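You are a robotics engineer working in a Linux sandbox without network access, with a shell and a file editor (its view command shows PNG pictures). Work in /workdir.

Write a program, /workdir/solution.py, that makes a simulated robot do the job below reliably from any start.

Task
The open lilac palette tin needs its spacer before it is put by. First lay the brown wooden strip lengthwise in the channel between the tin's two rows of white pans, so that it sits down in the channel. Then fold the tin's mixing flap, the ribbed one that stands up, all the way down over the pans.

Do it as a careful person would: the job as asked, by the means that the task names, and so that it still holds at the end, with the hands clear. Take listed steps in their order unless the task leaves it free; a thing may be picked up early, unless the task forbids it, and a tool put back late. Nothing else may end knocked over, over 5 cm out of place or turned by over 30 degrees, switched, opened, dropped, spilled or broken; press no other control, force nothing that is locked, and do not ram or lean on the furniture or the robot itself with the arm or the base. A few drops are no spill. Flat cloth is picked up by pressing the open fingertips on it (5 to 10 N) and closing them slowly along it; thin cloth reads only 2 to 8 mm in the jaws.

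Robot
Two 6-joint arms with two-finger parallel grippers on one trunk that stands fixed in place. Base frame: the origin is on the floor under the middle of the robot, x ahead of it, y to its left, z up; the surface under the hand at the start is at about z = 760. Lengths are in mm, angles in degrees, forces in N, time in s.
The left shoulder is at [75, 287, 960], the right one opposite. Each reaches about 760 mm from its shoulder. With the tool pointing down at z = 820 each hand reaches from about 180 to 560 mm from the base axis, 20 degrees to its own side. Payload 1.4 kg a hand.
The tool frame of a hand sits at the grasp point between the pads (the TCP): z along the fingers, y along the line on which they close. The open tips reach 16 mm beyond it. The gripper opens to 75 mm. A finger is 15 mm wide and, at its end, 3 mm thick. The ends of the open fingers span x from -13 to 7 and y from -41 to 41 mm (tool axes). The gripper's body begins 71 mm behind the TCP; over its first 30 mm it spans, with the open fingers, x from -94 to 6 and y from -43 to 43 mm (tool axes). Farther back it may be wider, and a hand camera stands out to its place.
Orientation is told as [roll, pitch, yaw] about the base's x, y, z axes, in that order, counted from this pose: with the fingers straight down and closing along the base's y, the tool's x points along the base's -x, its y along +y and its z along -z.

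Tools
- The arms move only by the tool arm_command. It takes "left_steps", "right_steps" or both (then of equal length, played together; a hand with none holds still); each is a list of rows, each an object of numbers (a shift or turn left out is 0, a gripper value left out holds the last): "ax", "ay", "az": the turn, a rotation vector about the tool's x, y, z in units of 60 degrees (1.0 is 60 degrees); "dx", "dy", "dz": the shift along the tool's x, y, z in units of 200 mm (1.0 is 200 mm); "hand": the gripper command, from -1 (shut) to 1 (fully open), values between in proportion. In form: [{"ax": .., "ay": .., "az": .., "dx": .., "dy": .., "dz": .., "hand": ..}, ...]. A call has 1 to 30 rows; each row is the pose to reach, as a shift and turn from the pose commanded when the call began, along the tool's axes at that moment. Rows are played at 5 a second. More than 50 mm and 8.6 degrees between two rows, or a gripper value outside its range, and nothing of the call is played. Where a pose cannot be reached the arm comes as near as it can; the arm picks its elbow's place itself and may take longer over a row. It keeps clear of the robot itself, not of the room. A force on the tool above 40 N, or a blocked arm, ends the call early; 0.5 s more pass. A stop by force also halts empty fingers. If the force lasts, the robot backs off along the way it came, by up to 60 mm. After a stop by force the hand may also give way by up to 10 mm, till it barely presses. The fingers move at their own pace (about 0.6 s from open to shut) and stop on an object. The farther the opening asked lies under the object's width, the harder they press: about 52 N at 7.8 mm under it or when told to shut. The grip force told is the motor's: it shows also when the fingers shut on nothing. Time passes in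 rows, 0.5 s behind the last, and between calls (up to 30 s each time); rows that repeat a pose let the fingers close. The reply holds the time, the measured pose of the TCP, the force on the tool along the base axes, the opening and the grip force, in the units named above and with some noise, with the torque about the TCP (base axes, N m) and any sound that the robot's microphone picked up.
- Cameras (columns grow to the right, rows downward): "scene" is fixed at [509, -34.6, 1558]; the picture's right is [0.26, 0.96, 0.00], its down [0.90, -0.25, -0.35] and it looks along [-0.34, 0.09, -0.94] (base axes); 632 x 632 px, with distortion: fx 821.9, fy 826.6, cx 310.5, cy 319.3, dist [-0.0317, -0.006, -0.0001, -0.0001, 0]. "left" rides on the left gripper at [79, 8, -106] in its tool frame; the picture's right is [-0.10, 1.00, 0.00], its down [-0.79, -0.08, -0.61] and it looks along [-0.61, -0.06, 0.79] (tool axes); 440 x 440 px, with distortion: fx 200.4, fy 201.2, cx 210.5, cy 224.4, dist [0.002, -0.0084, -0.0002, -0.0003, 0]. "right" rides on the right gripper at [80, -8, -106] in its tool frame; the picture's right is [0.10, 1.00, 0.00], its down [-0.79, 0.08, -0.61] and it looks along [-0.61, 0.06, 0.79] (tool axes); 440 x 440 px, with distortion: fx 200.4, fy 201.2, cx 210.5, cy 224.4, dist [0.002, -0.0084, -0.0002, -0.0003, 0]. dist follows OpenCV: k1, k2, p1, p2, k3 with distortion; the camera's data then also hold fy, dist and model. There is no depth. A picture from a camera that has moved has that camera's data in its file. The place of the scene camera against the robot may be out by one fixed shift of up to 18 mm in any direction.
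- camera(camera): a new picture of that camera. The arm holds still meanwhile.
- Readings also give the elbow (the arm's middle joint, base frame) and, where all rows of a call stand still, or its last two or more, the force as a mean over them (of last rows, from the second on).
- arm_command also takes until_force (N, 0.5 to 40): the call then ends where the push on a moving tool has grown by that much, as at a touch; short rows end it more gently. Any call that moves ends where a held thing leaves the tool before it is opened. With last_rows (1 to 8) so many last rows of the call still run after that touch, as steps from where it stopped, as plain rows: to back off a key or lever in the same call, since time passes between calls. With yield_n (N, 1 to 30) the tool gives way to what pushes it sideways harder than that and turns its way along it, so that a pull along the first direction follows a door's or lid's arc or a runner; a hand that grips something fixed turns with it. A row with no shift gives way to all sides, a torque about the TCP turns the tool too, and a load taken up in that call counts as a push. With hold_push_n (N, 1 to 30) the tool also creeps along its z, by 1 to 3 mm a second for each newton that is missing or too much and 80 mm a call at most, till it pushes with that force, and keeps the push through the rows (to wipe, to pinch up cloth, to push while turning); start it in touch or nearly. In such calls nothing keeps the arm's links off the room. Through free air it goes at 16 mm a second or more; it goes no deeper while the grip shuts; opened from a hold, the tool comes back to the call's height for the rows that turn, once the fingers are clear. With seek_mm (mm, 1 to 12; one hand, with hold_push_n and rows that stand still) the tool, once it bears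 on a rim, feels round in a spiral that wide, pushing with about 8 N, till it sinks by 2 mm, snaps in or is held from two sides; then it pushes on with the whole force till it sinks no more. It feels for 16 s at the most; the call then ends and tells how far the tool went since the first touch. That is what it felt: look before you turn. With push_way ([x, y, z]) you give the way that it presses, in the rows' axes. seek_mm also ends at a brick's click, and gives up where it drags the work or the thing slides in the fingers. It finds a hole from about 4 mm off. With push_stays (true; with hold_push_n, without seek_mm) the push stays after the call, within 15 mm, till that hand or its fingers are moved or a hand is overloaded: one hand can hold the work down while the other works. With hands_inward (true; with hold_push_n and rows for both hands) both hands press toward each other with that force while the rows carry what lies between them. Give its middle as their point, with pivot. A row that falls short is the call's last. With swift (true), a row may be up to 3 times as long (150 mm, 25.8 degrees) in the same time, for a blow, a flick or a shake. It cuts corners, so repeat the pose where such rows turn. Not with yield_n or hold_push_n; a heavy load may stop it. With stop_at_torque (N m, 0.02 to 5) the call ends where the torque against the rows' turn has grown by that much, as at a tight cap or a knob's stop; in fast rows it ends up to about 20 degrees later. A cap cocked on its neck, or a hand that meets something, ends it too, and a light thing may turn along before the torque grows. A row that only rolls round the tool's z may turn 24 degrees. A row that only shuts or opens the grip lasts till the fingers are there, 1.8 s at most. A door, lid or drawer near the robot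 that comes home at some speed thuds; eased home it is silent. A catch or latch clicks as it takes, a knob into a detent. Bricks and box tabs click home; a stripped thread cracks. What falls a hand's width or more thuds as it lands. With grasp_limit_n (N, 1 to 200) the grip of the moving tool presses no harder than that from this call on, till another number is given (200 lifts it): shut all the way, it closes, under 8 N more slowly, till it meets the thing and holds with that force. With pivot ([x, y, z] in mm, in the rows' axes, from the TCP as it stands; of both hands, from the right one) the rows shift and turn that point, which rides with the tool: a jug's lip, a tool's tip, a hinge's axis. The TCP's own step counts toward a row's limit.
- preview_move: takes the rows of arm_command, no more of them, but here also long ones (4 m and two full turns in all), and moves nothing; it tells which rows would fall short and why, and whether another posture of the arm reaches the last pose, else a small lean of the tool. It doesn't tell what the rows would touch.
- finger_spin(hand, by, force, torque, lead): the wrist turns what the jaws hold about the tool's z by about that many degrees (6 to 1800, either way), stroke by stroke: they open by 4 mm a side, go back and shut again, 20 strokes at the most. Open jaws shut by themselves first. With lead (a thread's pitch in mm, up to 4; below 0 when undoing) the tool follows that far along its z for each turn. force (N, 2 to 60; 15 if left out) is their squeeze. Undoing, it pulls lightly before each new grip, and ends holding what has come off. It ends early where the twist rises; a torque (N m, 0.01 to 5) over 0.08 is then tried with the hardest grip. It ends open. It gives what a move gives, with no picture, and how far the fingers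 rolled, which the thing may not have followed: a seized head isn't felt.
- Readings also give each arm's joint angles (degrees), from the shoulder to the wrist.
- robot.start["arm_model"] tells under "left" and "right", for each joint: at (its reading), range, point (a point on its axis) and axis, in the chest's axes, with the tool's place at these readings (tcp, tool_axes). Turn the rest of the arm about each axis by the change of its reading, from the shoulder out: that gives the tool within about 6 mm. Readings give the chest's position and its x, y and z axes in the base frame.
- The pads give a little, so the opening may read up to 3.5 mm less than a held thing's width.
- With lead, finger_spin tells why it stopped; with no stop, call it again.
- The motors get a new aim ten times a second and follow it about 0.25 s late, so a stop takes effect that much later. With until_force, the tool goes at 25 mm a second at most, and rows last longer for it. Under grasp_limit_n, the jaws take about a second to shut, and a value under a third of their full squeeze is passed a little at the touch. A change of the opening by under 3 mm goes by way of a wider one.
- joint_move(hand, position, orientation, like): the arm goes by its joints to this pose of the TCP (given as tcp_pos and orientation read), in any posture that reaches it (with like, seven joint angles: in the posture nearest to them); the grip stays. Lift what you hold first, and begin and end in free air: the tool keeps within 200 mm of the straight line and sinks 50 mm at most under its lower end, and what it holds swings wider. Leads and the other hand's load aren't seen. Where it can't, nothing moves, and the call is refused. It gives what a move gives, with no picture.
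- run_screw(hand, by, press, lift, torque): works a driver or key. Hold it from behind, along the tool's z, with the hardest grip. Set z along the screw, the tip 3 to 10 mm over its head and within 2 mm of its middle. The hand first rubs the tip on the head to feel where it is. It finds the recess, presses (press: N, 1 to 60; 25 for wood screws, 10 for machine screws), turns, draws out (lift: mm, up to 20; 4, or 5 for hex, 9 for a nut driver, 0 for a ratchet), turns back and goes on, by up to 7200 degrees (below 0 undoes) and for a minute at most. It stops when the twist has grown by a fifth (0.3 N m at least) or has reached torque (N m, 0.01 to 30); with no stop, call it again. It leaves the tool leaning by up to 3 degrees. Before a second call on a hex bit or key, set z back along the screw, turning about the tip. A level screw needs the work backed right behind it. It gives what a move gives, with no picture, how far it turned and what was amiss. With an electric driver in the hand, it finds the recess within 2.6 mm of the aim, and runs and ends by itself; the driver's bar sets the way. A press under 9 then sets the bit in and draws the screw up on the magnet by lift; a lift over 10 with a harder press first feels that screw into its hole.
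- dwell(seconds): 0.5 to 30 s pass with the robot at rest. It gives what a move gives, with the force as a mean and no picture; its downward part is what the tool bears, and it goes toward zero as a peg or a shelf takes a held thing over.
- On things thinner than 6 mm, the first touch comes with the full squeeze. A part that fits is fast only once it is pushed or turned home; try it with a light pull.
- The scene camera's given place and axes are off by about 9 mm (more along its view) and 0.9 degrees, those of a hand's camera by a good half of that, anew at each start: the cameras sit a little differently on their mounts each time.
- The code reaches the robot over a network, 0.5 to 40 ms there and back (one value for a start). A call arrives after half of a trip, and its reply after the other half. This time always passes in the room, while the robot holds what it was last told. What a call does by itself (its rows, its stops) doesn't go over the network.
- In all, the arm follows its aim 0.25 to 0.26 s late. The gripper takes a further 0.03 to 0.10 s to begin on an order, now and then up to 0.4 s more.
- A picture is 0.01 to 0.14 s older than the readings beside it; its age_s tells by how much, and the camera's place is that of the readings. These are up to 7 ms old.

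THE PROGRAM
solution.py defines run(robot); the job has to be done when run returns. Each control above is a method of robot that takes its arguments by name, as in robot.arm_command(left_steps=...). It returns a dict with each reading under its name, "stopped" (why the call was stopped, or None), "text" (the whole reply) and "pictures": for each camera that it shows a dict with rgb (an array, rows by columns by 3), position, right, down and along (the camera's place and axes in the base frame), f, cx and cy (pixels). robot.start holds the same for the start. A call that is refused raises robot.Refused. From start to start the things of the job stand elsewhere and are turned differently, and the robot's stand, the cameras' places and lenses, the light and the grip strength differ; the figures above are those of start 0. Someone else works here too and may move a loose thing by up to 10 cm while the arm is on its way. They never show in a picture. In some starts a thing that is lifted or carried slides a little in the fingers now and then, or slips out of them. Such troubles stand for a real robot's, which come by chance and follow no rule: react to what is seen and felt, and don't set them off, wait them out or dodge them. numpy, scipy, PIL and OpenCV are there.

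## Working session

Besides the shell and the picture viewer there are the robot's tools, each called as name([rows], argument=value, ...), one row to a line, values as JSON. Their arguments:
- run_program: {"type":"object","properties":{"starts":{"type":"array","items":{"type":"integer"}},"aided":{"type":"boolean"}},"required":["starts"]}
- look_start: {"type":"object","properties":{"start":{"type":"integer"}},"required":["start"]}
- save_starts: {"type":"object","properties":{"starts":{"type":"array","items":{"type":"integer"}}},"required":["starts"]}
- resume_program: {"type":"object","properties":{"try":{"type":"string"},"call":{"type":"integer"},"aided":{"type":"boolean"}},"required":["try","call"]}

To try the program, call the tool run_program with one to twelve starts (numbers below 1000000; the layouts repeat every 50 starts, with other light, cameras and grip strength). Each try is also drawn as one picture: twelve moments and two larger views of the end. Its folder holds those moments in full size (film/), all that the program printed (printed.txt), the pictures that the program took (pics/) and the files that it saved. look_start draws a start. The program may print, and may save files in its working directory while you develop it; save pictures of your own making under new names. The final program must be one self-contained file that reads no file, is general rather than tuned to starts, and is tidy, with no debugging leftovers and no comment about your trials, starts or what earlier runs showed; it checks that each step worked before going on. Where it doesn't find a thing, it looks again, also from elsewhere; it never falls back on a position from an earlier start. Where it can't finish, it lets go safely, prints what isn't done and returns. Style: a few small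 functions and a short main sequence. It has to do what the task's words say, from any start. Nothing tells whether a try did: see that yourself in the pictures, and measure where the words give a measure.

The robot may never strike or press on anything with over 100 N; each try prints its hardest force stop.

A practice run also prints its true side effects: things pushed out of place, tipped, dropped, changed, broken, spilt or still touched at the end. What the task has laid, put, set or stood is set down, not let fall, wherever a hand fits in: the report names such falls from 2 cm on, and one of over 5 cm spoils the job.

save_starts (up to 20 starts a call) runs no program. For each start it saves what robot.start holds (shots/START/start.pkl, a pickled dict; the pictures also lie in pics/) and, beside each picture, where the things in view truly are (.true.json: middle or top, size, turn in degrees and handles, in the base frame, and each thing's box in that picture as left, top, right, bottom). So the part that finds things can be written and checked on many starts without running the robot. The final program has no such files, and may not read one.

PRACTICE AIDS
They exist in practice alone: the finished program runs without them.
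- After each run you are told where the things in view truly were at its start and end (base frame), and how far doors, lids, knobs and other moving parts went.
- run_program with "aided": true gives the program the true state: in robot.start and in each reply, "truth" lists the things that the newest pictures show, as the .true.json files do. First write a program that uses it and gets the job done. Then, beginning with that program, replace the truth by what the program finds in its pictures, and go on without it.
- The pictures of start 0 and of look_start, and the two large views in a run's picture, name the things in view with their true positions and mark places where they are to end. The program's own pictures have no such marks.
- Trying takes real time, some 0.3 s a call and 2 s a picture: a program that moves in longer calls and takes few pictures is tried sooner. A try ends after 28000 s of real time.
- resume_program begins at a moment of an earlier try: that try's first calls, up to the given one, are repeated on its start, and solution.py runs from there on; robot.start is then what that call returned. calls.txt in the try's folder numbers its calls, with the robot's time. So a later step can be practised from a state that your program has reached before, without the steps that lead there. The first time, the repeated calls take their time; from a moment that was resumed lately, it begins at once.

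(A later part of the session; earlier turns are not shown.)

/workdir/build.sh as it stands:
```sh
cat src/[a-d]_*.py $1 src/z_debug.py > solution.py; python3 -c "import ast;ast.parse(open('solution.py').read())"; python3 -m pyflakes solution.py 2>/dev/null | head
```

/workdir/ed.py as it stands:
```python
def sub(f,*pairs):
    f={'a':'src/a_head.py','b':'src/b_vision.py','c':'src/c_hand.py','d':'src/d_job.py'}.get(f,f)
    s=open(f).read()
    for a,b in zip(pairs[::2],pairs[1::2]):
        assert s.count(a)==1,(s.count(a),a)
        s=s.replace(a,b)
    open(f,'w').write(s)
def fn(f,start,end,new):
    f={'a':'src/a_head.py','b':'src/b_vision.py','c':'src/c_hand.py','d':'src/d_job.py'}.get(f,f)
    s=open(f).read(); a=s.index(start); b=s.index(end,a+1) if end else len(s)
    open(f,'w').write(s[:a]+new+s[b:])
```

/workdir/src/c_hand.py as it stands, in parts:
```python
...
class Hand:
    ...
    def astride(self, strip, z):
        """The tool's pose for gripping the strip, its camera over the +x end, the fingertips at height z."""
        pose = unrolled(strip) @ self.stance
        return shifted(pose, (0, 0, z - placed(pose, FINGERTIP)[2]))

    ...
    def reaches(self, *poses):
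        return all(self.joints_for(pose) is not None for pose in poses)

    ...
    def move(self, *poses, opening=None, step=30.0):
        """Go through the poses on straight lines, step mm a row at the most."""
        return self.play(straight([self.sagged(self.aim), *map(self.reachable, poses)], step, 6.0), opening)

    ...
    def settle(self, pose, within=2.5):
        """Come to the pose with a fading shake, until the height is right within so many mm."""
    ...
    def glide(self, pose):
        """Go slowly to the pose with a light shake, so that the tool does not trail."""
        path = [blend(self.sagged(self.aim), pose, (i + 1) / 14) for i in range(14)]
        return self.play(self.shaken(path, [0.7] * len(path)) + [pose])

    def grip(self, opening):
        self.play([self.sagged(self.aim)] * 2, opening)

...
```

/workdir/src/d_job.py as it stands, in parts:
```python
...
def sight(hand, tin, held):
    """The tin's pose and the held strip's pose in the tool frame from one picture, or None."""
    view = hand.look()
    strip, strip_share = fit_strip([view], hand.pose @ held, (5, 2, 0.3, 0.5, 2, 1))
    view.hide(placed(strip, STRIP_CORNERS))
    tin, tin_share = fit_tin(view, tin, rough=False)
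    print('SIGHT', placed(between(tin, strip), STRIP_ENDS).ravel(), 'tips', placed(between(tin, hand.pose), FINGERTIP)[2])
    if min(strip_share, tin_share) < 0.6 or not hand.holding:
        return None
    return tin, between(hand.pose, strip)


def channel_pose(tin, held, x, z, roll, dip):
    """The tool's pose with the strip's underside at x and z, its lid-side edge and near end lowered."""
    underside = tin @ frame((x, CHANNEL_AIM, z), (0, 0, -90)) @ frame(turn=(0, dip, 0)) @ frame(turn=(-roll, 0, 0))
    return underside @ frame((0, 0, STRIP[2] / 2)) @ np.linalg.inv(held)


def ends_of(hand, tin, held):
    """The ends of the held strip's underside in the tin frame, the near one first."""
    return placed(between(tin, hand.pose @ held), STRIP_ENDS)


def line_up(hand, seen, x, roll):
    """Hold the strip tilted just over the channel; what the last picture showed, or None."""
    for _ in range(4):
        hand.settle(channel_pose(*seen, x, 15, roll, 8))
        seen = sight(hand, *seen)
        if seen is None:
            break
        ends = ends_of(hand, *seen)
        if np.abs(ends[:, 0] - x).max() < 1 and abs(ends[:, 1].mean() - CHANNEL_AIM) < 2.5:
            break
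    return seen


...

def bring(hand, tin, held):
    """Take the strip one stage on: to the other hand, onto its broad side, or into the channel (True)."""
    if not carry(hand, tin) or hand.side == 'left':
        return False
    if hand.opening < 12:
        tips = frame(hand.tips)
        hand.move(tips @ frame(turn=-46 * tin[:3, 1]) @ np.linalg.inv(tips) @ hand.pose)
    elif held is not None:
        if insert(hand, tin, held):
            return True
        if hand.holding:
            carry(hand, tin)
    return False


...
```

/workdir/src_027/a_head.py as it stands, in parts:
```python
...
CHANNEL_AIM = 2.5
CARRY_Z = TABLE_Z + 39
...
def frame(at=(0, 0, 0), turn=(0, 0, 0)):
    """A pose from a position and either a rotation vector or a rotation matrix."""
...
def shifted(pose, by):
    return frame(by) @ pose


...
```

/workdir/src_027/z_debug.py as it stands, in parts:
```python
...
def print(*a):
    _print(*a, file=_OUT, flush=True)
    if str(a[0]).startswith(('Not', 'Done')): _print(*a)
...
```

run_program(starts=[0,1,2,3,4], aided=true)

```text
start 0: the program ran to its end; ended at 359 s after 194 calls; force stops 0; side effects: none; picture: runs/031_start0/film.png
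truly, at the start (base frame, mm): wooden strip middle [343.0, 111.0, 766.0], turned -154.0 degrees; pan rack channel top [409.0, -55.0, 765.0], turned -90.0 degrees; mixing flap middle [369.0, -55.0, 809.0], turned to 100.0 degrees (shut 0.0, open 184.0); pan rack spring tab middle [380.0, -105.0, 769.0], turned to -1.3 degrees (shut -5.0, open 12.0); pan rack spring tab middle [380.0, -88.0, 769.0], turned to -1.3 degrees (shut -5.0, open 12.0); half pan middle [390.0, -105.0, 770.0], turned -90.0 degrees; pan rack spring tab middle [380.0, -72.0, 769.0], turned to -1.3 degrees (shut -5.0, open 12.0); half pan middle [390.0, -88.0, 770.0], turned -90.0 degrees; half pan middle [390.0, -72.0, 770.0], turned -90.0 degrees; pan rack spring tab middle [380.0, -55.0, 769.0], turned to -1.3 degrees (shut -5.0, open 12.0); half pan middle [390.0, -55.0, 770.0], turned -90.0 degrees; pan rack spring tab middle [380.0, -38.0, 769.0], turned to -1.3 degrees (shut -5.0, open 12.0); half pan middle [390.0, -38.0, 770.0], turned -90.0 degrees; half pan middle [427.0, -105.0, 770.0], turned -90.0 degrees; pan rack spring tab middle [380.0, -22.0, 769.0], turned to -1.3 degrees (shut -5.0, open 12.0); half pan middle [427.0, -88.0, 770.0], turned -90.0 degrees
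truly, at the end (base frame, mm): wooden strip middle [411.0, -56.0, 770.0], turned -89.0 degrees; pan rack channel top [411.0, -55.0, 765.0], turned -89.0 degrees; mixing flap middle [412.0, -54.0, 777.0], turned to -0.0 degrees (shut 0.0, open 184.0); steel ruler middle [410.0, 490.0, 761.0], turned -89.0 degrees; pencil middle [455.0, 469.0, 763.0], turned -93.0 degrees; paint tube middle [552.0, -389.0, 769.0], turned -91.0 degrees; paint tube middle [552.0, -333.0, 769.0], turned -89.0 degrees; paint tube middle [553.0, -413.0, 769.0], turned -86.0 degrees; paint tube middle [554.0, -306.0, 769.0], turned -90.0 degrees; watercolour paper sheet middle [545.0, 450.0, 760.0]; paint tube middle [550.0, -274.0, 769.0], turned -87.0 degrees; paint tube middle [562.0, -437.0, 769.0], turned -78.0 degrees; tube cap middle [591.0, -410.0, 774.0], turned -86.0 degrees; half pan middle [430.0, -104.0, 770.0], turned -89.0 degrees; tube cap middle [599.0, -429.0, 774.0], turned -78.0 degrees; eraser middle [465.0, 620.0, 766.0], turned -65.0 degrees
truly, parts that move: mixing flap turns from 0 (shut) to 184 (open) degrees: 100 at the start, -0 to 101.9 on the way, -0 at the end; pan rack spring tab turns from -5 (shut) to 12 (open) degrees: -1.3 at the start, -1.3 to -1.3 on the way, -1.3 at the end; pan rack spring tab turns from -5 (shut) to 12 (open) degrees: -1.3 at the start, -1.3 to -1.3 on the way, -1.3 at the end; pan rack spring tab turns from -5 (shut) to 12 (open) degrees: -1.3 at the start, -1.3 to -1.3 on the way, -1.3 at the end; pan rack spring tab turns from -5 (shut) to 12 (open) degrees: -1.3 at the start, -1.3 to -1.3 on the way, -1.3 at the end; pan rack spring tab turns from -5 (shut) to 12 (open) degrees: -1.3 at the start, -1.3 to -1.3 on the way, -1.3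 at the end; pan rack spring tab turns from -5 (shut) to 12 (open) degrees: -1.3 at the start, -1.3 to -1.3 on the way, -1.3 at the end; pan rack spring tab turns from -5 (shut) to 12 (open) degrees: -1.3 at the start, -1.3 to -1.3 on the way, -1.3 at the end
Done: the strip lies in the channel and the flap is down.

start 1: the program ran to its end; ended at 257 s after 144 calls; force stops 0; side effects: none; picture: runs/031_start1/film.png
truly, at the start (base frame, mm): wooden strip middle [308.0, 50.0, 765.0], turned -127.0 degrees; pan rack channel top [409.0, -105.0, 765.0], turned -90.0 degrees; mixing flap middle [369.0, -105.0, 809.0], turned to 100.0 degrees (shut 0.0, open 184.0); pan rack spring tab middle [380.0, -155.0, 769.0], turned to -1.3 degrees (shut -5.0, open 12.0); half pan middle [390.0, -155.0, 770.0], turned -90.0 degrees; pan rack spring tab middle [380.0, -138.0, 769.0], turned to -1.3 degrees (shut -5.0, open 12.0); half pan middle [390.0, -138.0, 770.0], turned -90.0 degrees; pan rack spring tab middle [380.0, -122.0, 769.0], turned to -1.3 degrees (shut -5.0, open 12.0); half pan middle [390.0, -122.0, 770.0], turned -90.0 degrees; half pan middle [427.0, -155.0, 770.0], turned -90.0 degrees; pan rack spring tab middle [380.0, -105.0, 769.0], turned to -1.3 degrees (shut -5.0, open 12.0); half pan middle [427.0, -138.0, 770.0], turned -90.0 degrees; half pan middle [390.0, -105.0, 770.0], turned -90.0 degrees; half pan middle [427.0, -122.0, 770.0], turned -90.0 degrees; pan rack spring tab middle [380.0, -88.0, 769.0], turned to -1.3 degrees (shut -5.0, open 12.0); pan rack spring tab middle [380.0, -55.0, 769.0], turned to -1.3 degrees (shut -5.0, open 12.0)
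truly, at the end (base frame, mm): wooden strip middle [416.0, -104.0, 770.0], turned -89.0 degrees; pan rack channel top [416.0, -103.0, 765.0], turned -89.0 degrees; mixing flap middle [415.0, -104.0, 777.0], turned to -0.0 degrees (shut 0.0, open 184.0); steel ruler middle [410.0, 440.0, 761.0], turned -89.0 degrees; pencil middle [455.0, 419.0, 763.0], turned -93.0 degrees; half pan middle [435.0, -153.0, 770.0], turned -89.0 degrees; paint tube middle [552.0, -383.0, 769.0], turned -89.0 degrees; paint tube middle [550.0, -324.0, 769.0], turned -87.0 degrees; watercolour paper sheet middle [545.0, 400.0, 760.0]; paint tube middle [554.0, -356.0, 769.0], turned -90.0 degrees; paint tube middle [557.0, -408.0, 769.0], turned -86.0 degrees; paint tube middle [552.0, -439.0, 769.0], turned -91.0 degrees; eraser middle [465.0, 570.0, 766.0], turned -65.0 degrees; half pan middle [435.0, -136.0, 770.0], turned -89.0 degrees; paint tube middle [553.0, -463.0, 769.0], turned -86.0 degrees; half pan middle [435.0, -120.0, 771.0], turned -89.0 degrees
truly, parts that move: mixing flap turns from 0 (shut) to 184 (open) degrees: 100 at the start, -0 to 101.6 on the way, -0 at the end; pan rack spring tab turns from -5 (shut) to 12 (open) degrees: -1.3 at the start, -1.4 to -1.3 on the way, -1.4 at the end; pan rack spring tab turns from -5 (shut) to 12 (open) degrees: -1.3 at the start, -1.3 to -1.3 on the way, -1.3 at the end; pan rack spring tab turns from -5 (shut) to 12 (open) degrees: -1.3 at the start, -1.3 to -1.3 on the way, -1.3 at the end; pan rack spring tab turns from -5 (shut) to 12 (open) degrees: -1.3 at the start, -1.3 to -1.3 on the way, -1.3 at the end; pan rack spring tab turns from -5 (shut) to 12 (open) degrees: -1.3 at the start, -1.3 to -1.3 on the way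, -1.3 at the end; pan rack spring tab turns from -5 (shut) to 12 (open) degrees: -1.3 at the start, -1.3 to -1.3 on the way, -1.3 at the end; pan rack spring tab turns from -5 (shut) to 12 (open) degrees: -1.3 at the start, -1.3 to -1.3 on the way, -1.3 at the end
Done: the strip lies in the channel and the flap is down.

start 2: the program ran to its end; ended at 286 s after 153 calls; force stops 0; side effects: none; picture: runs/031_start2/film.png
truly, at the start (base frame, mm): wooden strip middle [322.0, 123.0, 765.0], turned -19.0 degrees; pan rack channel top [459.0, -55.0, 765.0], turned -90.0 degrees; mixing flap middle [419.0, -55.0, 809.0], turned to 100.0 degrees (shut 0.0, open 184.0); half pan middle [440.0, -5.0, 770.0], turned -90.0 degrees; half pan middle [440.0, -22.0, 770.0], turned -90.0 degrees; half pan middle [477.0, -5.0, 770.0], turned -90.0 degrees; half pan middle [440.0, -38.0, 770.0], turned -90.0 degrees; half pan middle [477.0, -22.0, 770.0], turned -90.0 degrees; half pan middle [440.0, -105.0, 770.0], turned -90.0 degrees; half pan middle [440.0, -88.0, 770.0], turned -90.0 degrees; half pan middle [440.0, -55.0, 770.0], turned -90.0 degrees; half pan middle [477.0, -38.0, 770.0], turned -90.0 degrees; half pan middle [440.0, -72.0, 770.0], turned -90.0 degrees; palette tin middle [459.0, -55.0, 769.0], turned -90.0 degrees; pan rack middle [459.0, -55.0, 768.0], turned -90.0 degrees; half pan middle [477.0, -55.0, 770.0], turned -90.0 degrees
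truly, at the end (base frame, mm): wooden strip middle [459.0, -57.0, 770.0], turned 91.0 degrees; pan rack channel top [460.0, -55.0, 765.0], turned -89.0 degrees; mixing flap middle [459.0, -55.0, 777.0], turned to -0.0 degrees (shut 0.0, open 184.0); steel ruler middle [460.0, 490.0, 761.0], turned -89.0 degrees; pencil middle [505.0, 469.0, 763.0], turned -93.0 degrees; paint tube middle [602.0, -389.0, 769.0], turned -91.0 degrees; paint tube middle [602.0, -333.0, 769.0], turned -89.0 degrees; paint tube middle [603.0, -413.0, 769.0], turned -86.0 degrees; paint tube middle [607.0, -358.0, 769.0], turned -86.0 degrees; paint tube middle [604.0, -306.0, 769.0], turned -90.0 degrees; paint tube middle [600.0, -274.0, 769.0], turned -87.0 degrees; watercolour paper sheet middle [595.0, 450.0, 760.0]; half pan middle [479.0, -104.0, 770.0], turned -89.0 degrees; paint tube middle [612.0, -437.0, 769.0], turned -78.0 degrees; half pan middle [479.0, -88.0, 770.0], turned -89.0 degrees; eraser middle [515.0, 620.0, 766.0], turned -65.0 degrees
truly, parts that move: mixing flap turns from 0 (shut) to 184 (open) degrees: 100 at the start, -0 to 100.2 on the way, -0 at the end; pan rack spring tab turns from -5 (shut) to 12 (open) degrees: -1.3 at the start, -1.3 to -1.3 on the way, -1.3 at the end; pan rack spring tab turns from -5 (shut) to 12 (open) degrees: -1.3 at the start, -1.3 to -1.3 on the way, -1.3 at the end; pan rack spring tab turns from -5 (shut) to 12 (open) degrees: -1.3 at the start, -1.3 to -1.3 on the way, -1.3 at the end; pan rack spring tab turns from -5 (shut) to 12 (open) degrees: -1.3 at the start, -1.3 to -1.3 on the way, -1.3 at the end; pan rack spring tab turns from -5 (shut) to 12 (open) degrees: -1.3 at the start, -1.3 to -1.3 on the way, -1.3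 at the end; pan rack spring tab turns from -5 (shut) to 12 (open) degrees: -1.3 at the start, -1.3 to -1.3 on the way, -1.3 at the end; pan rack spring tab turns from -5 (shut) to 12 (open) degrees: -1.3 at the start, -1.4 to -1.3 on the way, -1.4 at the end
Done: the strip lies in the channel and the flap is down.

start 3: the program ran to its end; ended at 336 s after 198 calls; force stops 0; side effects: none; picture: runs/031_start3/film.png
truly, at the start (base frame, mm): wooden strip middle [370.0, 84.0, 765.0], turned 149.0 degrees; pan rack channel top [459.0, -105.0, 765.0], turned -90.0 degrees; mixing flap middle [419.0, -105.0, 809.0], turned to 100.0 degrees (shut 0.0, open 184.0); half pan middle [440.0, -155.0, 770.0], turned -90.0 degrees; half pan middle [440.0, -138.0, 770.0], turned -90.0 degrees; half pan middle [440.0, -122.0, 770.0], turned -90.0 degrees; half pan middle [440.0, -105.0, 770.0], turned -90.0 degrees; half pan middle [440.0, -88.0, 770.0], turned -90.0 degrees; half pan middle [440.0, -72.0, 770.0], turned -90.0 degrees; palette tin middle [459.0, -105.0, 769.0], turned -90.0 degrees; pan rack middle [459.0, -105.0, 768.0], turned -90.0 degrees; half pan middle [440.0, -55.0, 770.0], turned -90.0 degrees; half pan middle [477.0, -155.0, 770.0], turned -90.0 degrees; half pan middle [477.0, -138.0, 770.0], turned -90.0 degrees; half pan middle [477.0, -122.0, 770.0], turned -90.0 degrees; half pan middle [477.0, -105.0, 770.0], turned -90.0 degrees
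truly, at the end (base frame, mm): wooden strip middle [456.0, -108.0, 770.0], turned 89.0 degrees; pan rack channel top [456.0, -105.0, 765.0], turned -91.0 degrees; mixing flap middle [455.0, -105.0, 777.0], turned to -0.0 degrees (shut 0.0, open 184.0); steel ruler middle [460.0, 440.0, 761.0], turned -89.0 degrees; pencil middle [505.0, 419.0, 763.0], turned -93.0 degrees; eraser middle [515.0, 570.0, 766.0], turned -65.0 degrees; watercolour paper sheet middle [595.0, 400.0, 760.0]; paint tube middle [602.0, -383.0, 769.0], turned -89.0 degrees; paint tube middle [600.0, -324.0, 769.0], turned -87.0 degrees; paint tube middle [604.0, -356.0, 769.0], turned -90.0 degrees; palette tin middle [454.0, -105.0, 769.0], turned -91.0 degrees; paint tube middle [607.0, -408.0, 769.0], turned -86.0 degrees; paint tube middle [602.0, -439.0, 769.0], turned -91.0 degrees; pan rack middle [456.0, -105.0, 768.0], turned -91.0 degrees; paint tube middle [603.0, -463.0, 769.0], turned -86.0 degrees; paint tube middle [612.0, -487.0, 769.0], turned -78.0 degrees
truly, parts that move: mixing flap turns from 0 (shut) to 184 (open) degrees: 100 at the start, -0 to 102 on the way, -0 at the end; palette lid turns from 0 (shut) to 180 (open) degrees: 180 at the start, 180 to 180 on the way, 180 at the end; pan rack spring tab turns from -5 (shut) to 12 (open) degrees: -1.3 at the start, -1.3 to -1.3 on the way, -1.3 at the end; pan rack spring tab turns from -5 (shut) to 12 (open) degrees: -1.3 at the start, -1.3 to -1.3 on the way, -1.3 at the end; pan rack spring tab turns from -5 (shut) to 12 (open) degrees: -1.3 at the start, -1.3 to -1.3 on the way, -1.3 at the end; pan rack spring tab turns from -5 (shut) to 12 (open) degrees: -1.3 at the start, -1.3 to -1.3 on the way, -1.3 at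 the end; pan rack spring tab turns from -5 (shut) to 12 (open) degrees: -1.3 at the start, -1.3 to -1.3 on the way, -1.3 at the end; pan rack spring tab turns from -5 (shut) to 12 (open) degrees: -1.3 at the start, -1.3 to -1.3 on the way, -1.3 at the end
Done: the strip lies in the channel and the flap is down.

start 4: the program ran to its end; ended at 364 s after 212 calls; force stops 0; side effects: none; picture: runs/031_start4/film.png
truly, at the start (base frame, mm): wooden strip middle [307.0, 108.0, 765.0], turned -51.0 degrees; pan rack channel top [409.0, -55.0, 765.0], turned -90.0 degrees; mixing flap middle [369.0, -55.0, 809.0], turned to 100.0 degrees (shut 0.0, open 184.0); half pan middle [390.0, -5.0, 770.0], turned -90.0 degrees; half pan middle [390.0, -22.0, 770.0], turned -90.0 degrees; half pan middle [427.0, -5.0, 770.0], turned -90.0 degrees; half pan middle [390.0, -38.0, 770.0], turned -90.0 degrees; half pan middle [427.0, -22.0, 770.0], turned -90.0 degrees; half pan middle [390.0, -55.0, 770.0], turned -90.0 degrees; half pan middle [427.0, -38.0, 770.0], turned -90.0 degrees; half pan middle [390.0, -105.0, 770.0], turned -90.0 degrees; palette tin middle [409.0, -55.0, 769.0], turned -90.0 degrees; pan rack middle [409.0, -55.0, 768.0], turned -90.0 degrees; half pan middle [390.0, -88.0, 770.0], turned -90.0 degrees; half pan middle [390.0, -72.0, 770.0], turned -90.0 degrees; half pan middle [427.0, -55.0, 770.0], turned -90.0 degrees
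truly, at the end (base frame, mm): wooden strip middle [404.0, -59.0, 770.0], turned -91.0 degrees; pan rack channel top [404.0, -54.0, 765.0], turned -91.0 degrees; mixing flap middle [406.0, -55.0, 777.0], turned to -0.0 degrees (shut 0.0, open 184.0); steel ruler middle [410.0, 490.0, 761.0], turned -89.0 degrees; pencil middle [455.0, 469.0, 763.0], turned -93.0 degrees; paint tube middle [552.0, -389.0, 769.0], turned -91.0 degrees; paint tube middle [552.0, -333.0, 769.0], turned -89.0 degrees; paint tube middle [553.0, -413.0, 769.0], turned -86.0 degrees; paint tube middle [557.0, -358.0, 769.0], turned -86.0 degrees; paint tube middle [554.0, -306.0, 769.0], turned -90.0 degrees; paint tube middle [550.0, -274.0, 769.0], turned -87.0 degrees; watercolour paper sheet middle [545.0, 450.0, 760.0]; paint tube middle [562.0, -437.0, 769.0], turned -78.0 degrees; tube cap middle [591.0, -389.0, 774.0], turned -91.0 degrees; tube cap middle [591.0, -410.0, 774.0], turned -86.0 degrees; tube cap middle [599.0, -429.0, 774.0], turned -78.0 degrees
truly, parts that move: mixing flap turns from 0 (shut) to 184 (open) degrees: 100 at the start, -0 to 102.1 on the way, -0 at the end; pan rack spring tab turns from -5 (shut) to 12 (open) degrees: -1.3 at the start, -1.4 to -1.3 on the way, -1.4 at the end; pan rack spring tab turns from -5 (shut) to 12 (open) degrees: -1.3 at the start, -1.3 to -1.3 on the way, -1.3 at the end; pan rack spring tab turns from -5 (shut) to 12 (open) degrees: -1.3 at the start, -1.3 to -1.3 on the way, -1.3 at the end; pan rack spring tab turns from -5 (shut) to 12 (open) degrees: -1.3 at the start, -1.3 to -1.3 on the way, -1.3 at the end; pan rack spring tab turns from -5 (shut) to 12 (open) degrees: -1.3 at the start, -1.3 to -1.3 on the way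, -1.3 at the end; pan rack spring tab turns from -5 (shut) to 12 (open) degrees: -1.3 at the start, -1.3 to -1.3 on the way, -1.3 at the end; pan rack spring tab turns from -5 (shut) to 12 (open) degrees: -1.3 at the start, -1.3 to -1.3 on the way, -1.3 at the end
Done: the strip lies in the channel and the flap is down.
```

```bash
cd /workdir && python3 sm.py 031; cp -r src src_031
```

```text
start0 [358.7s] PICK r 1.5 d3.9 w13.7 held@25 [-9.4 -0.3 -2.6](340 108 796 y-154) ROLL 12 s(-5.2,19.3) L s(-1.3,6.3) FAULT lineup D <37:str 0.51> s(0.8,-5.6) S WOOD 1.00 d-3.5 w0.0 WOOD 1.00 TOP@72 x1 6.9 sv0 WOOD 1.00 d5.2 w9.2 PICK r 3.7 d4.9 w13.5 held@130 [-9.5 -0.8 -4.1](416 -197 792 y-91) ROLL 12 s(-4.4,21.1) L s(-3.5,3.5) s(-1.9,8.8) D s(-1.6,-2.7) S s(0.3,-4.0) L s(-3.7,5.7) D s(-1.0,-1.6) S s(0.2,-3.5) L s(-1.4,7.2) D s(-0.3,-2.6) s(-1.2,-6.0) S s(-1.1,-8.4) s(-0.4,-7.7) WOOD 1.00 TOP@181 x1 2.2 sv0 {[187]thud} FLAP 2.7 wood 0.0 lilac 0.8 Done:
start1 [257.2s] PICK r 1.8 d5.1 w13.7 held@23 [-9.4 -0.5 -1.6](306 46 789 y-127) ROLL 12 FAULT arrive <32:str 0.44> s(1.8,22.8) L D S WOOD 1.00 d-2.6 w0.0 WOOD 1.00 TOP@66 x0 9.0 sv0 WOOD 1.00 d-1.8 w0.0 WOOD 1.00 TOP@97 x-0 9.4 sv0 WOOD 1.00 d0.8 w0.0 WOOD 1.00 TOP@131 x0 2.7 sv0 {[137]thud} FLAP 2.6 wood 0.0 lilac 0.8 Done:
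start2 [286.4s] <13:str 0.00> PICK r 1.4 d4.7 w13.7 held@38 [-9.8 -0. -2.1](326 57 794 y-21) ROLL 12 s(1.4,18.1) L s(0.4,5.3) s(0.9,5.8) s(3.0,1.4) FAULT ledge D S WOOD 1.00 d5.4 w9.2 <88:str 0.50> PICK r 2.4 d5.1 w13.9 held@103 [-10.6 -0.5 -2.6](461 -193 791 y90) ROLL 12 s(0.2,19.9) L s(-1.3,7.0) s(-1.0,9.1) s(-2.0,8.3) D s(-2.3,-4.0) S s(-0.6,-8.3) s(0.1,-6.6) WOOD 1.00 TOP@139 x1 2.4 sv0 {[146]thud} FLAP 2.5 wood 0.0 lilac 0.5 Done:
start3 [336.3s] <13:str 0.05> PICK l 2.6 d4.3 w13.7 held@39 [11.7 0.7 -7.6](288 27 794 y162) PICK r 1.8 d4.8 w13.6 held@77 [-10.5 -0.4 -1.7](339 -75 792 y84) ROLL 12 s(-1.1,24.5) L s(-2.7,2.6) s(-2.7,8.1) FAULT lineup D s(-0.0,-3.9) S WOOD 1.00 d5.2 w9.1 PICK r 3.7 d4.6 w13.4 held@151 [-9.8 -0.4 -4.1](456 -248 790 y89) ROLL 12 s(-5.2,21.7) L s(-1.7,3.6) D s(-0.9,-5.4) S s(-0.4,-7.9) s(-0.1,-7.3) WOOD 1.00 TOP@183 x1 2.9 sv0 {[190]thud} FLAP 2.9 wood 0.0 lilac 0.6 Done:
start4 [364.1s] <13:str 0.23> PICK r 2.3 d5.0 w13.9 held@39 [-9.6 -1.2 -2.1](251 176 797 y-50) ROLL 12 FAULT arrive <47:str 0.35> s(1.3,15.9) L D S WOOD 1.00 d4.7 w9.2 <84:str 0.50> PICK r 3.2 d5.3 w13.5 held@99 [-9.3 -1.2 -2.8](408 -194 791 y-95) ROLL 12 s(1.4,15.4) L s(-2.4,6.0) D s(-2.0,-3.4) S s(-1.9,-8.2) s(-0.4,-6.3) WOOD 1.00 TOP@129 x-0 8.0 sv0 WOOD 1.00 d-1.7 w0.1 WOOD 1.00 TOP@163 x3 5.4 sv0 WOOD 1.00 d4.3 w0.0 WOOD 0.99 TOP@198 x1 1.3 sv0 {[205]thud} FLAP 2.2 wood 0.0 lilac 0.7 Done:
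```

```bash
cd /workdir && for s in 0 2 3 4; do echo start $s; grep -E "picture right|PICK right|PICK held|TOP" runs/031_start$s/trace.txt | sed -E 's/, \(\[[^]]*\], None, None, [0-9.-]*\)//' | cut -c1-100 | awk '/PICK right/{n++} {a[NR]=$0} /PICK right/{k=NR} END{for(i=k-2;i<=k+2;i++)print a[i]}'; done; grep -E "picture right|SIGHT|TOP|PICK" runs/031_start4/trace.txt | sed -E 's/, \(\[[^]]*\], None, None, [0-9.-]*\)//' | cut -c1-100 | sed -n '26,52p'
```

```text
start 0
   [120] picture right [([418.0, -197.0, 767.0], -91.0, 0, None)]
   [122] picture right [([418.0, -197.0, 767.0], -91.0, 0, None)]
PICK right touch - vision 3.712641488717395
   [130] picture right [([416.0, -197.0, 792.0], -91.0, 1, None)]
PICK held [-9.5 -0.8 -4.1]
start 2
   [93] picture right [([466.0, -193.0, 767.0], 90.0, 180, None)]
   [95] picture right [([466.0, -193.0, 767.0], 90.0, 180, None)]
PICK right touch - vision 2.4044422114110375
   [103] picture right [([461.0, -193.0, 791.0], 90.0, 178, None)]
PICK held [-10.6  -0.5  -2.6]
start 3
   [139] picture right [([459.0, -248.0, 767.0], 89.0, 0, None)]
   [141] picture right [([459.0, -248.0, 767.0], 89.0, 0, None)]
PICK right touch - vision 3.7414694590484032
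   [151] picture right [([456.0, -248.0, 790.0], 89.0, 1, None)]
PICK held [-9.8 -0.4 -4.1]
start 4
   [89] picture right [([413.0, -194.0, 767.0], -94.0, 180, None)]
   [91] picture right [([413.0, -194.0, 767.0], -94.0, 180, None)]
PICK right touch - vision 3.2175136101703856
   [99] picture right [([408.0, -194.0, 791.0], -95.0, 179, None)]
PICK held [-9.3 -1.2 -2.8]
   [99] picture right [([408.0, -194.0, 791.0], -95.0, 179, None)]
PICK held [-9.3 -1.2 -2.8]
   [103] picture right [([410.0, -63.0, 797.0], -92.0, 179, None)]
SIGHT [  1.4 -56.9  15.4   4.   51.1  14.8] tips 22.880624480876875
   [105] picture right [([407.0, -56.0, 795.0], -90.0, 165, None)]
SIGHT [ -2.4 -48.8   6.   -2.6  57.9  22.7] tips 19.996581959232316
   [107] picture right [([408.0, -58.0, 785.0], -90.0, 166, None)]
SIGHT [ -2.  -50.6  -3.4  -2.2  56.3  12. ] tips 10.073186867313186
   [109] picture right [([412.0, -60.0, 777.0], -90.0, 171, None)]
SIGHT [ -1.9 -48.5  -8.2   1.   59.1   1.1] tips 2.2825845473564854
   [111] picture right [([414.0, -59.0, 777.0], -89.0, 179, None)]
SIGHT [ -0.4 -52.4  -6.3   0.9  55.6  -2.7] tips 2.6823281181677068
   [118] picture right [([412.0, -60.0, 774.0], -89.0, 157, None)]
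   [119] picture right [([412.0, -60.0, 774.0], -89.0, 157, None)]
   [122] picture right [([412.0, -60.0, 774.0], -89.0, 157, None)]
   [129] picture right [([413.0, -59.0, 774.0], -89.0, 156, None)]
TOP [-0.3 -7.4  8. ] less 0.0 by survey [0. 0. 0.]
   [135] picture right [([413.0, -59.0, 774.0], -89.0, 157, None)]
   [136] picture right [([413.0, -59.0, 774.0], -89.0, 157, None)]
   [139] picture right [([413.0, -59.0, 774.0], -89.0, 157, None)]
   [141] picture right [([413.0, -59.0, 774.0], -89.0, 157, None)]
PICK depth -1.6794418502590815 width 0.1
   [151] picture right [([409.0, -59.0, 774.0], -89.0, 158, None)]
   [152] picture right [([409.0, -59.0, 774.0], -89.0, 158, None)]
   [155] picture right [([409.0, -59.0, 774.0], -89.0, 158, None)]
   [163] picture right [([409.0, -58.0, 774.0], -89.0, 156, None)]
TOP [ 3.4 -7.6  5.4] less 0.0 by survey [0. 0. 0.]
```

```bash
cd /workdir && cat > tmp/q.py <<'EOF'
import glob,re
for d in sorted(glob.glob('runs/02[6-9]*')+glob.glob('runs/03*')):
    L=[l for l in open(d+'/trace.txt') if l.startswith(('SIGHT','TOP','S\n','L\n','D\n','FAULT'))]
    for i,l in enumerate(L):
        if l=='S\n' and i+3<len(L) and L[i+1].startswith('SIGHT') and L[i+2].startswith('SIGHT') and L[i+3].startswith('TOP'):
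            f=lambda s:list(map(float,re.findall(r'-?\d+\.\d*',s)))
            a,b,t=f(L[i+1]),f(L[i+2]),f(L[i+3])
            print(d[5:].replace('start','').ljust(7),'S near %5.1f %5.1f far %5.1f %5.1f | F near %5.1f %5.1f far %5.1f %5.1f tips %4.1f | top %4.1f'%(a[0],a[2],a[3],a[5],b[0],b[2],b[3],b[5],b[6],t[2]))
EOF
python3 tmp/q.py
```

```text
028_12  S near  -0.7  -7.8 far   0.5   0.7 | F near   0.2  -6.8 far   1.2  -3.7 tips  2.5 | top  2.9
028_26  S near  -0.7  -8.2 far   1.3   2.5 | F near   0.2  -7.4 far   0.1  -2.3 tips  2.1 | top  2.7
028_27  S near  -0.6  -7.1 far   0.5   3.9 | F near  -0.3  -6.1 far   1.2  -3.6 tips  2.0 | top  3.1
028_39  S near  -0.3  -7.8 far  -0.5   2.8 | F near   0.5  -5.8 far   0.4  -3.5 tips  2.2 | top  3.1
028_62  S near  -0.8  -8.5 far   0.1   1.9 | F near   0.2  -7.5 far  -0.5  -2.8 tips  1.7 | top  2.3
028_77  S near  -0.3  -6.6 far   1.8   3.1 | F near   0.1  -6.4 far   0.2  -3.5 tips  1.8 | top  2.3
029_21  S near  -0.9  -7.5 far   0.7   1.0 | F near  -0.3  -6.8 far   0.1  -4.7 tips  1.8 | top  2.5
029_25  S near  -0.1  -7.7 far   0.5   2.5 | F near   0.5  -6.9 far   0.7  -2.6 tips  1.5 | top  2.4
029_28  S near  -0.3  -7.8 far  -0.7   3.3 | F near  -0.1  -7.3 far   0.1  -1.7 tips  1.9 | top  2.7
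029_29  S near  -0.5  -8.9 far   0.2  -0.3 | F near   0.3  -8.6 far   0.0  -5.3 tips  1.5 | top  2.1
029_37  S near  -2.2  -8.8 far   0.6   1.2 | F near  -1.6  -8.4 far  -0.2  -4.2 tips  2.3 | top  2.8
030_2   S near  -0.6  -8.3 far  -0.5  -0.4 | F near   0.8  -4.3 far   0.8  -0.4 tips  5.1 | top  6.7
031_0   S near  -1.1  -8.4 far   0.9   0.7 | F near  -0.4  -7.7 far   0.9  -4.4 tips  2.0 | top  2.2
031_2   S near  -0.6  -8.3 far   0.8   1.9 | F near   0.1  -6.6 far   0.1  -4.7 tips  1.4 | top  2.4
031_3   S near  -0.4  -7.9 far   0.0  -0.6 | F near  -0.1  -7.3 far   0.3  -5.5 tips  1.8 | top  2.9
031_4   S near  -1.9  -8.2 far   1.0   1.1 | F near  -0.4  -6.3 far   0.9  -2.7 tips  2.7 | top  8.0
```

```bash
cd /workdir && cat > tmp/q.py <<'EOF'
import glob,re
for d in sorted(glob.glob('runs/02[89]*')+glob.glob('runs/03*')):
    L=[l for l in open(d+'/trace.txt') if l.startswith(('SIGHT','TOP','S\n','L\n','D\n','FAULT','      fit'))]
    for i,l in enumerate(L):
        if l=='S\n' and i+7<len(L) and L[i+3].startswith('SIGHT') and L[i+6].startswith('SIGHT'):
            print(d[5:].replace('start',''),[L[i+k].split()[-1] for k in (1,2,4,5)],end='; ')
EOF
python3 tmp/q.py
```

```text
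028_12 ['0.74', '0.98', '0.69', '0.99']; 028_26 ['0.89', '0.98', '0.94', '0.92']; 028_27 ['0.79', '0.96', '0.83', '0.96']; 028_39 ['0.86', '0.96', '0.89', '0.93']; 028_62 ['0.78', '0.93', '0.97', '0.96']; 028_77 ['1.00', '0.91', '1.00', '0.92']; 029_21 ['0.71', '0.94', '0.97', '0.94']; 029_25 ['0.91', '0.89', '0.91', '0.94']; 029_28 ['0.82', '0.90', '0.97', '0.90']; 029_29 ['0.95', '0.93', '0.92', '0.90']; 029_37 ['0.67', '0.93', '0.69', '0.91']; 030_2 ['0.81', '0.85', '0.97', '0.81']; 031_0 ['0.86', '0.99', '1.00', '0.94']; 031_2 ['0.92', '0.83', '0.97', '0.91']; 031_3 ['0.80', '0.94', '0.94', '0.95']; 031_4 ['0.62', '0.98', '0.89', '0.92']; 
```

```bash
cd /workdir && cat > tmp/e.py <<'EOF'
import sys; sys.path.insert(0,'.')
from ed import *
sub('d',"if min(strip_share, tin_share) < 0.6 or not hand.holding:","if strip_share < 0.5 or tin_share < 0.6 or not hand.holding:")
fn('d','def line_up','def bring','''def near_end_in(hand, seen):
    return seen is not None and ends_of(hand, *seen)[0, 2] < -5


def line_up(hand, seen, x, roll):
    """Hold the strip tilted just over the channel; what the last picture showed, or None."""
    for _ in range(4):
        hand.settle(channel_pose(*seen, x, 15, roll, 8))
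        seen = sight(hand, *seen)
        if seen is None:
            break
        ends = ends_of(hand, *seen)
        if np.abs(ends[:, 0] - x).max() < 1 and abs(ends[:, 1].mean() - CHANNEL_AIM) < 2.5:
            break
    return seen


def dip_corner(hand, seen, x, roll):
    """Let the strip's lowest corner down between the walls; what the last picture showed, or None."""
    for _ in range(3):
        hand.glide(channel_pose(*seen, x, 1.5, roll, 8))
        seen = sight(hand, *seen)
        if seen is None:
            break
        across, _, height = ends_of(hand, *seen)[0]
        if height < (0 if across < -0.6 else -4.5):
            break
        hand.aim = hand.told
    return seen


def slide_in(hand, seen, roll):
    """Slide the dipped corner against the lid-side wall, where it sinks in, then lower the far end."""
    hand.glide(channel_pose(*seen, 4, -6, roll / 2, 6))
    seen = sight(hand, *seen)
    if near_end_in(hand, seen):
        hand.glide(channel_pose(*seen, 0.5, -8.5, 0, 0.5))
        seen = sight(hand, *seen)
    return seen


def insert(hand, tin, held):
    """Lay the held strip in the channel, near end first, and open the fingers; False if it does not go in."""
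    hand.move(hand.astride(tin @ frame(turn=(0, 0, -90)), max(CARRY_Z, tin[2, 3] + 24)))
    roll = next((r for r in range(12, 0, -1) if hand.reaches(channel_pose(tin, held, 0, 15, r, 8))), 0)
    print('ROLL', roll)
    seen = sight(hand, tin, held)
    for x in (-2.3, -3.2, -1.5, -2.3):
        print('L')
        seen = seen and line_up(hand, seen, x, roll)
        print('D')
        seen = seen and dip_corner(hand, seen, x, roll)
        print('S')
        seen = seen and slide_in(hand, seen, roll)
        if seen is None:
            return False
        if near_end_in(hand, seen):
            hand.grip(19)
            return True
        hand.glide(shifted(hand.pose, (0, 0, 12)))
    return False


''')
EOF
python3 tmp/e.py && sh build.sh && awk 'length>118{print FILENAME": "FNR": "length}' src/[a-d]*.py
```

```text
src/d_job.py: 53: 122
src/d_job.py: 180: 119
src/d_job.py: 311: 122
src/d_job.py: 505: 128
src/d_job.py: 506: 129
```

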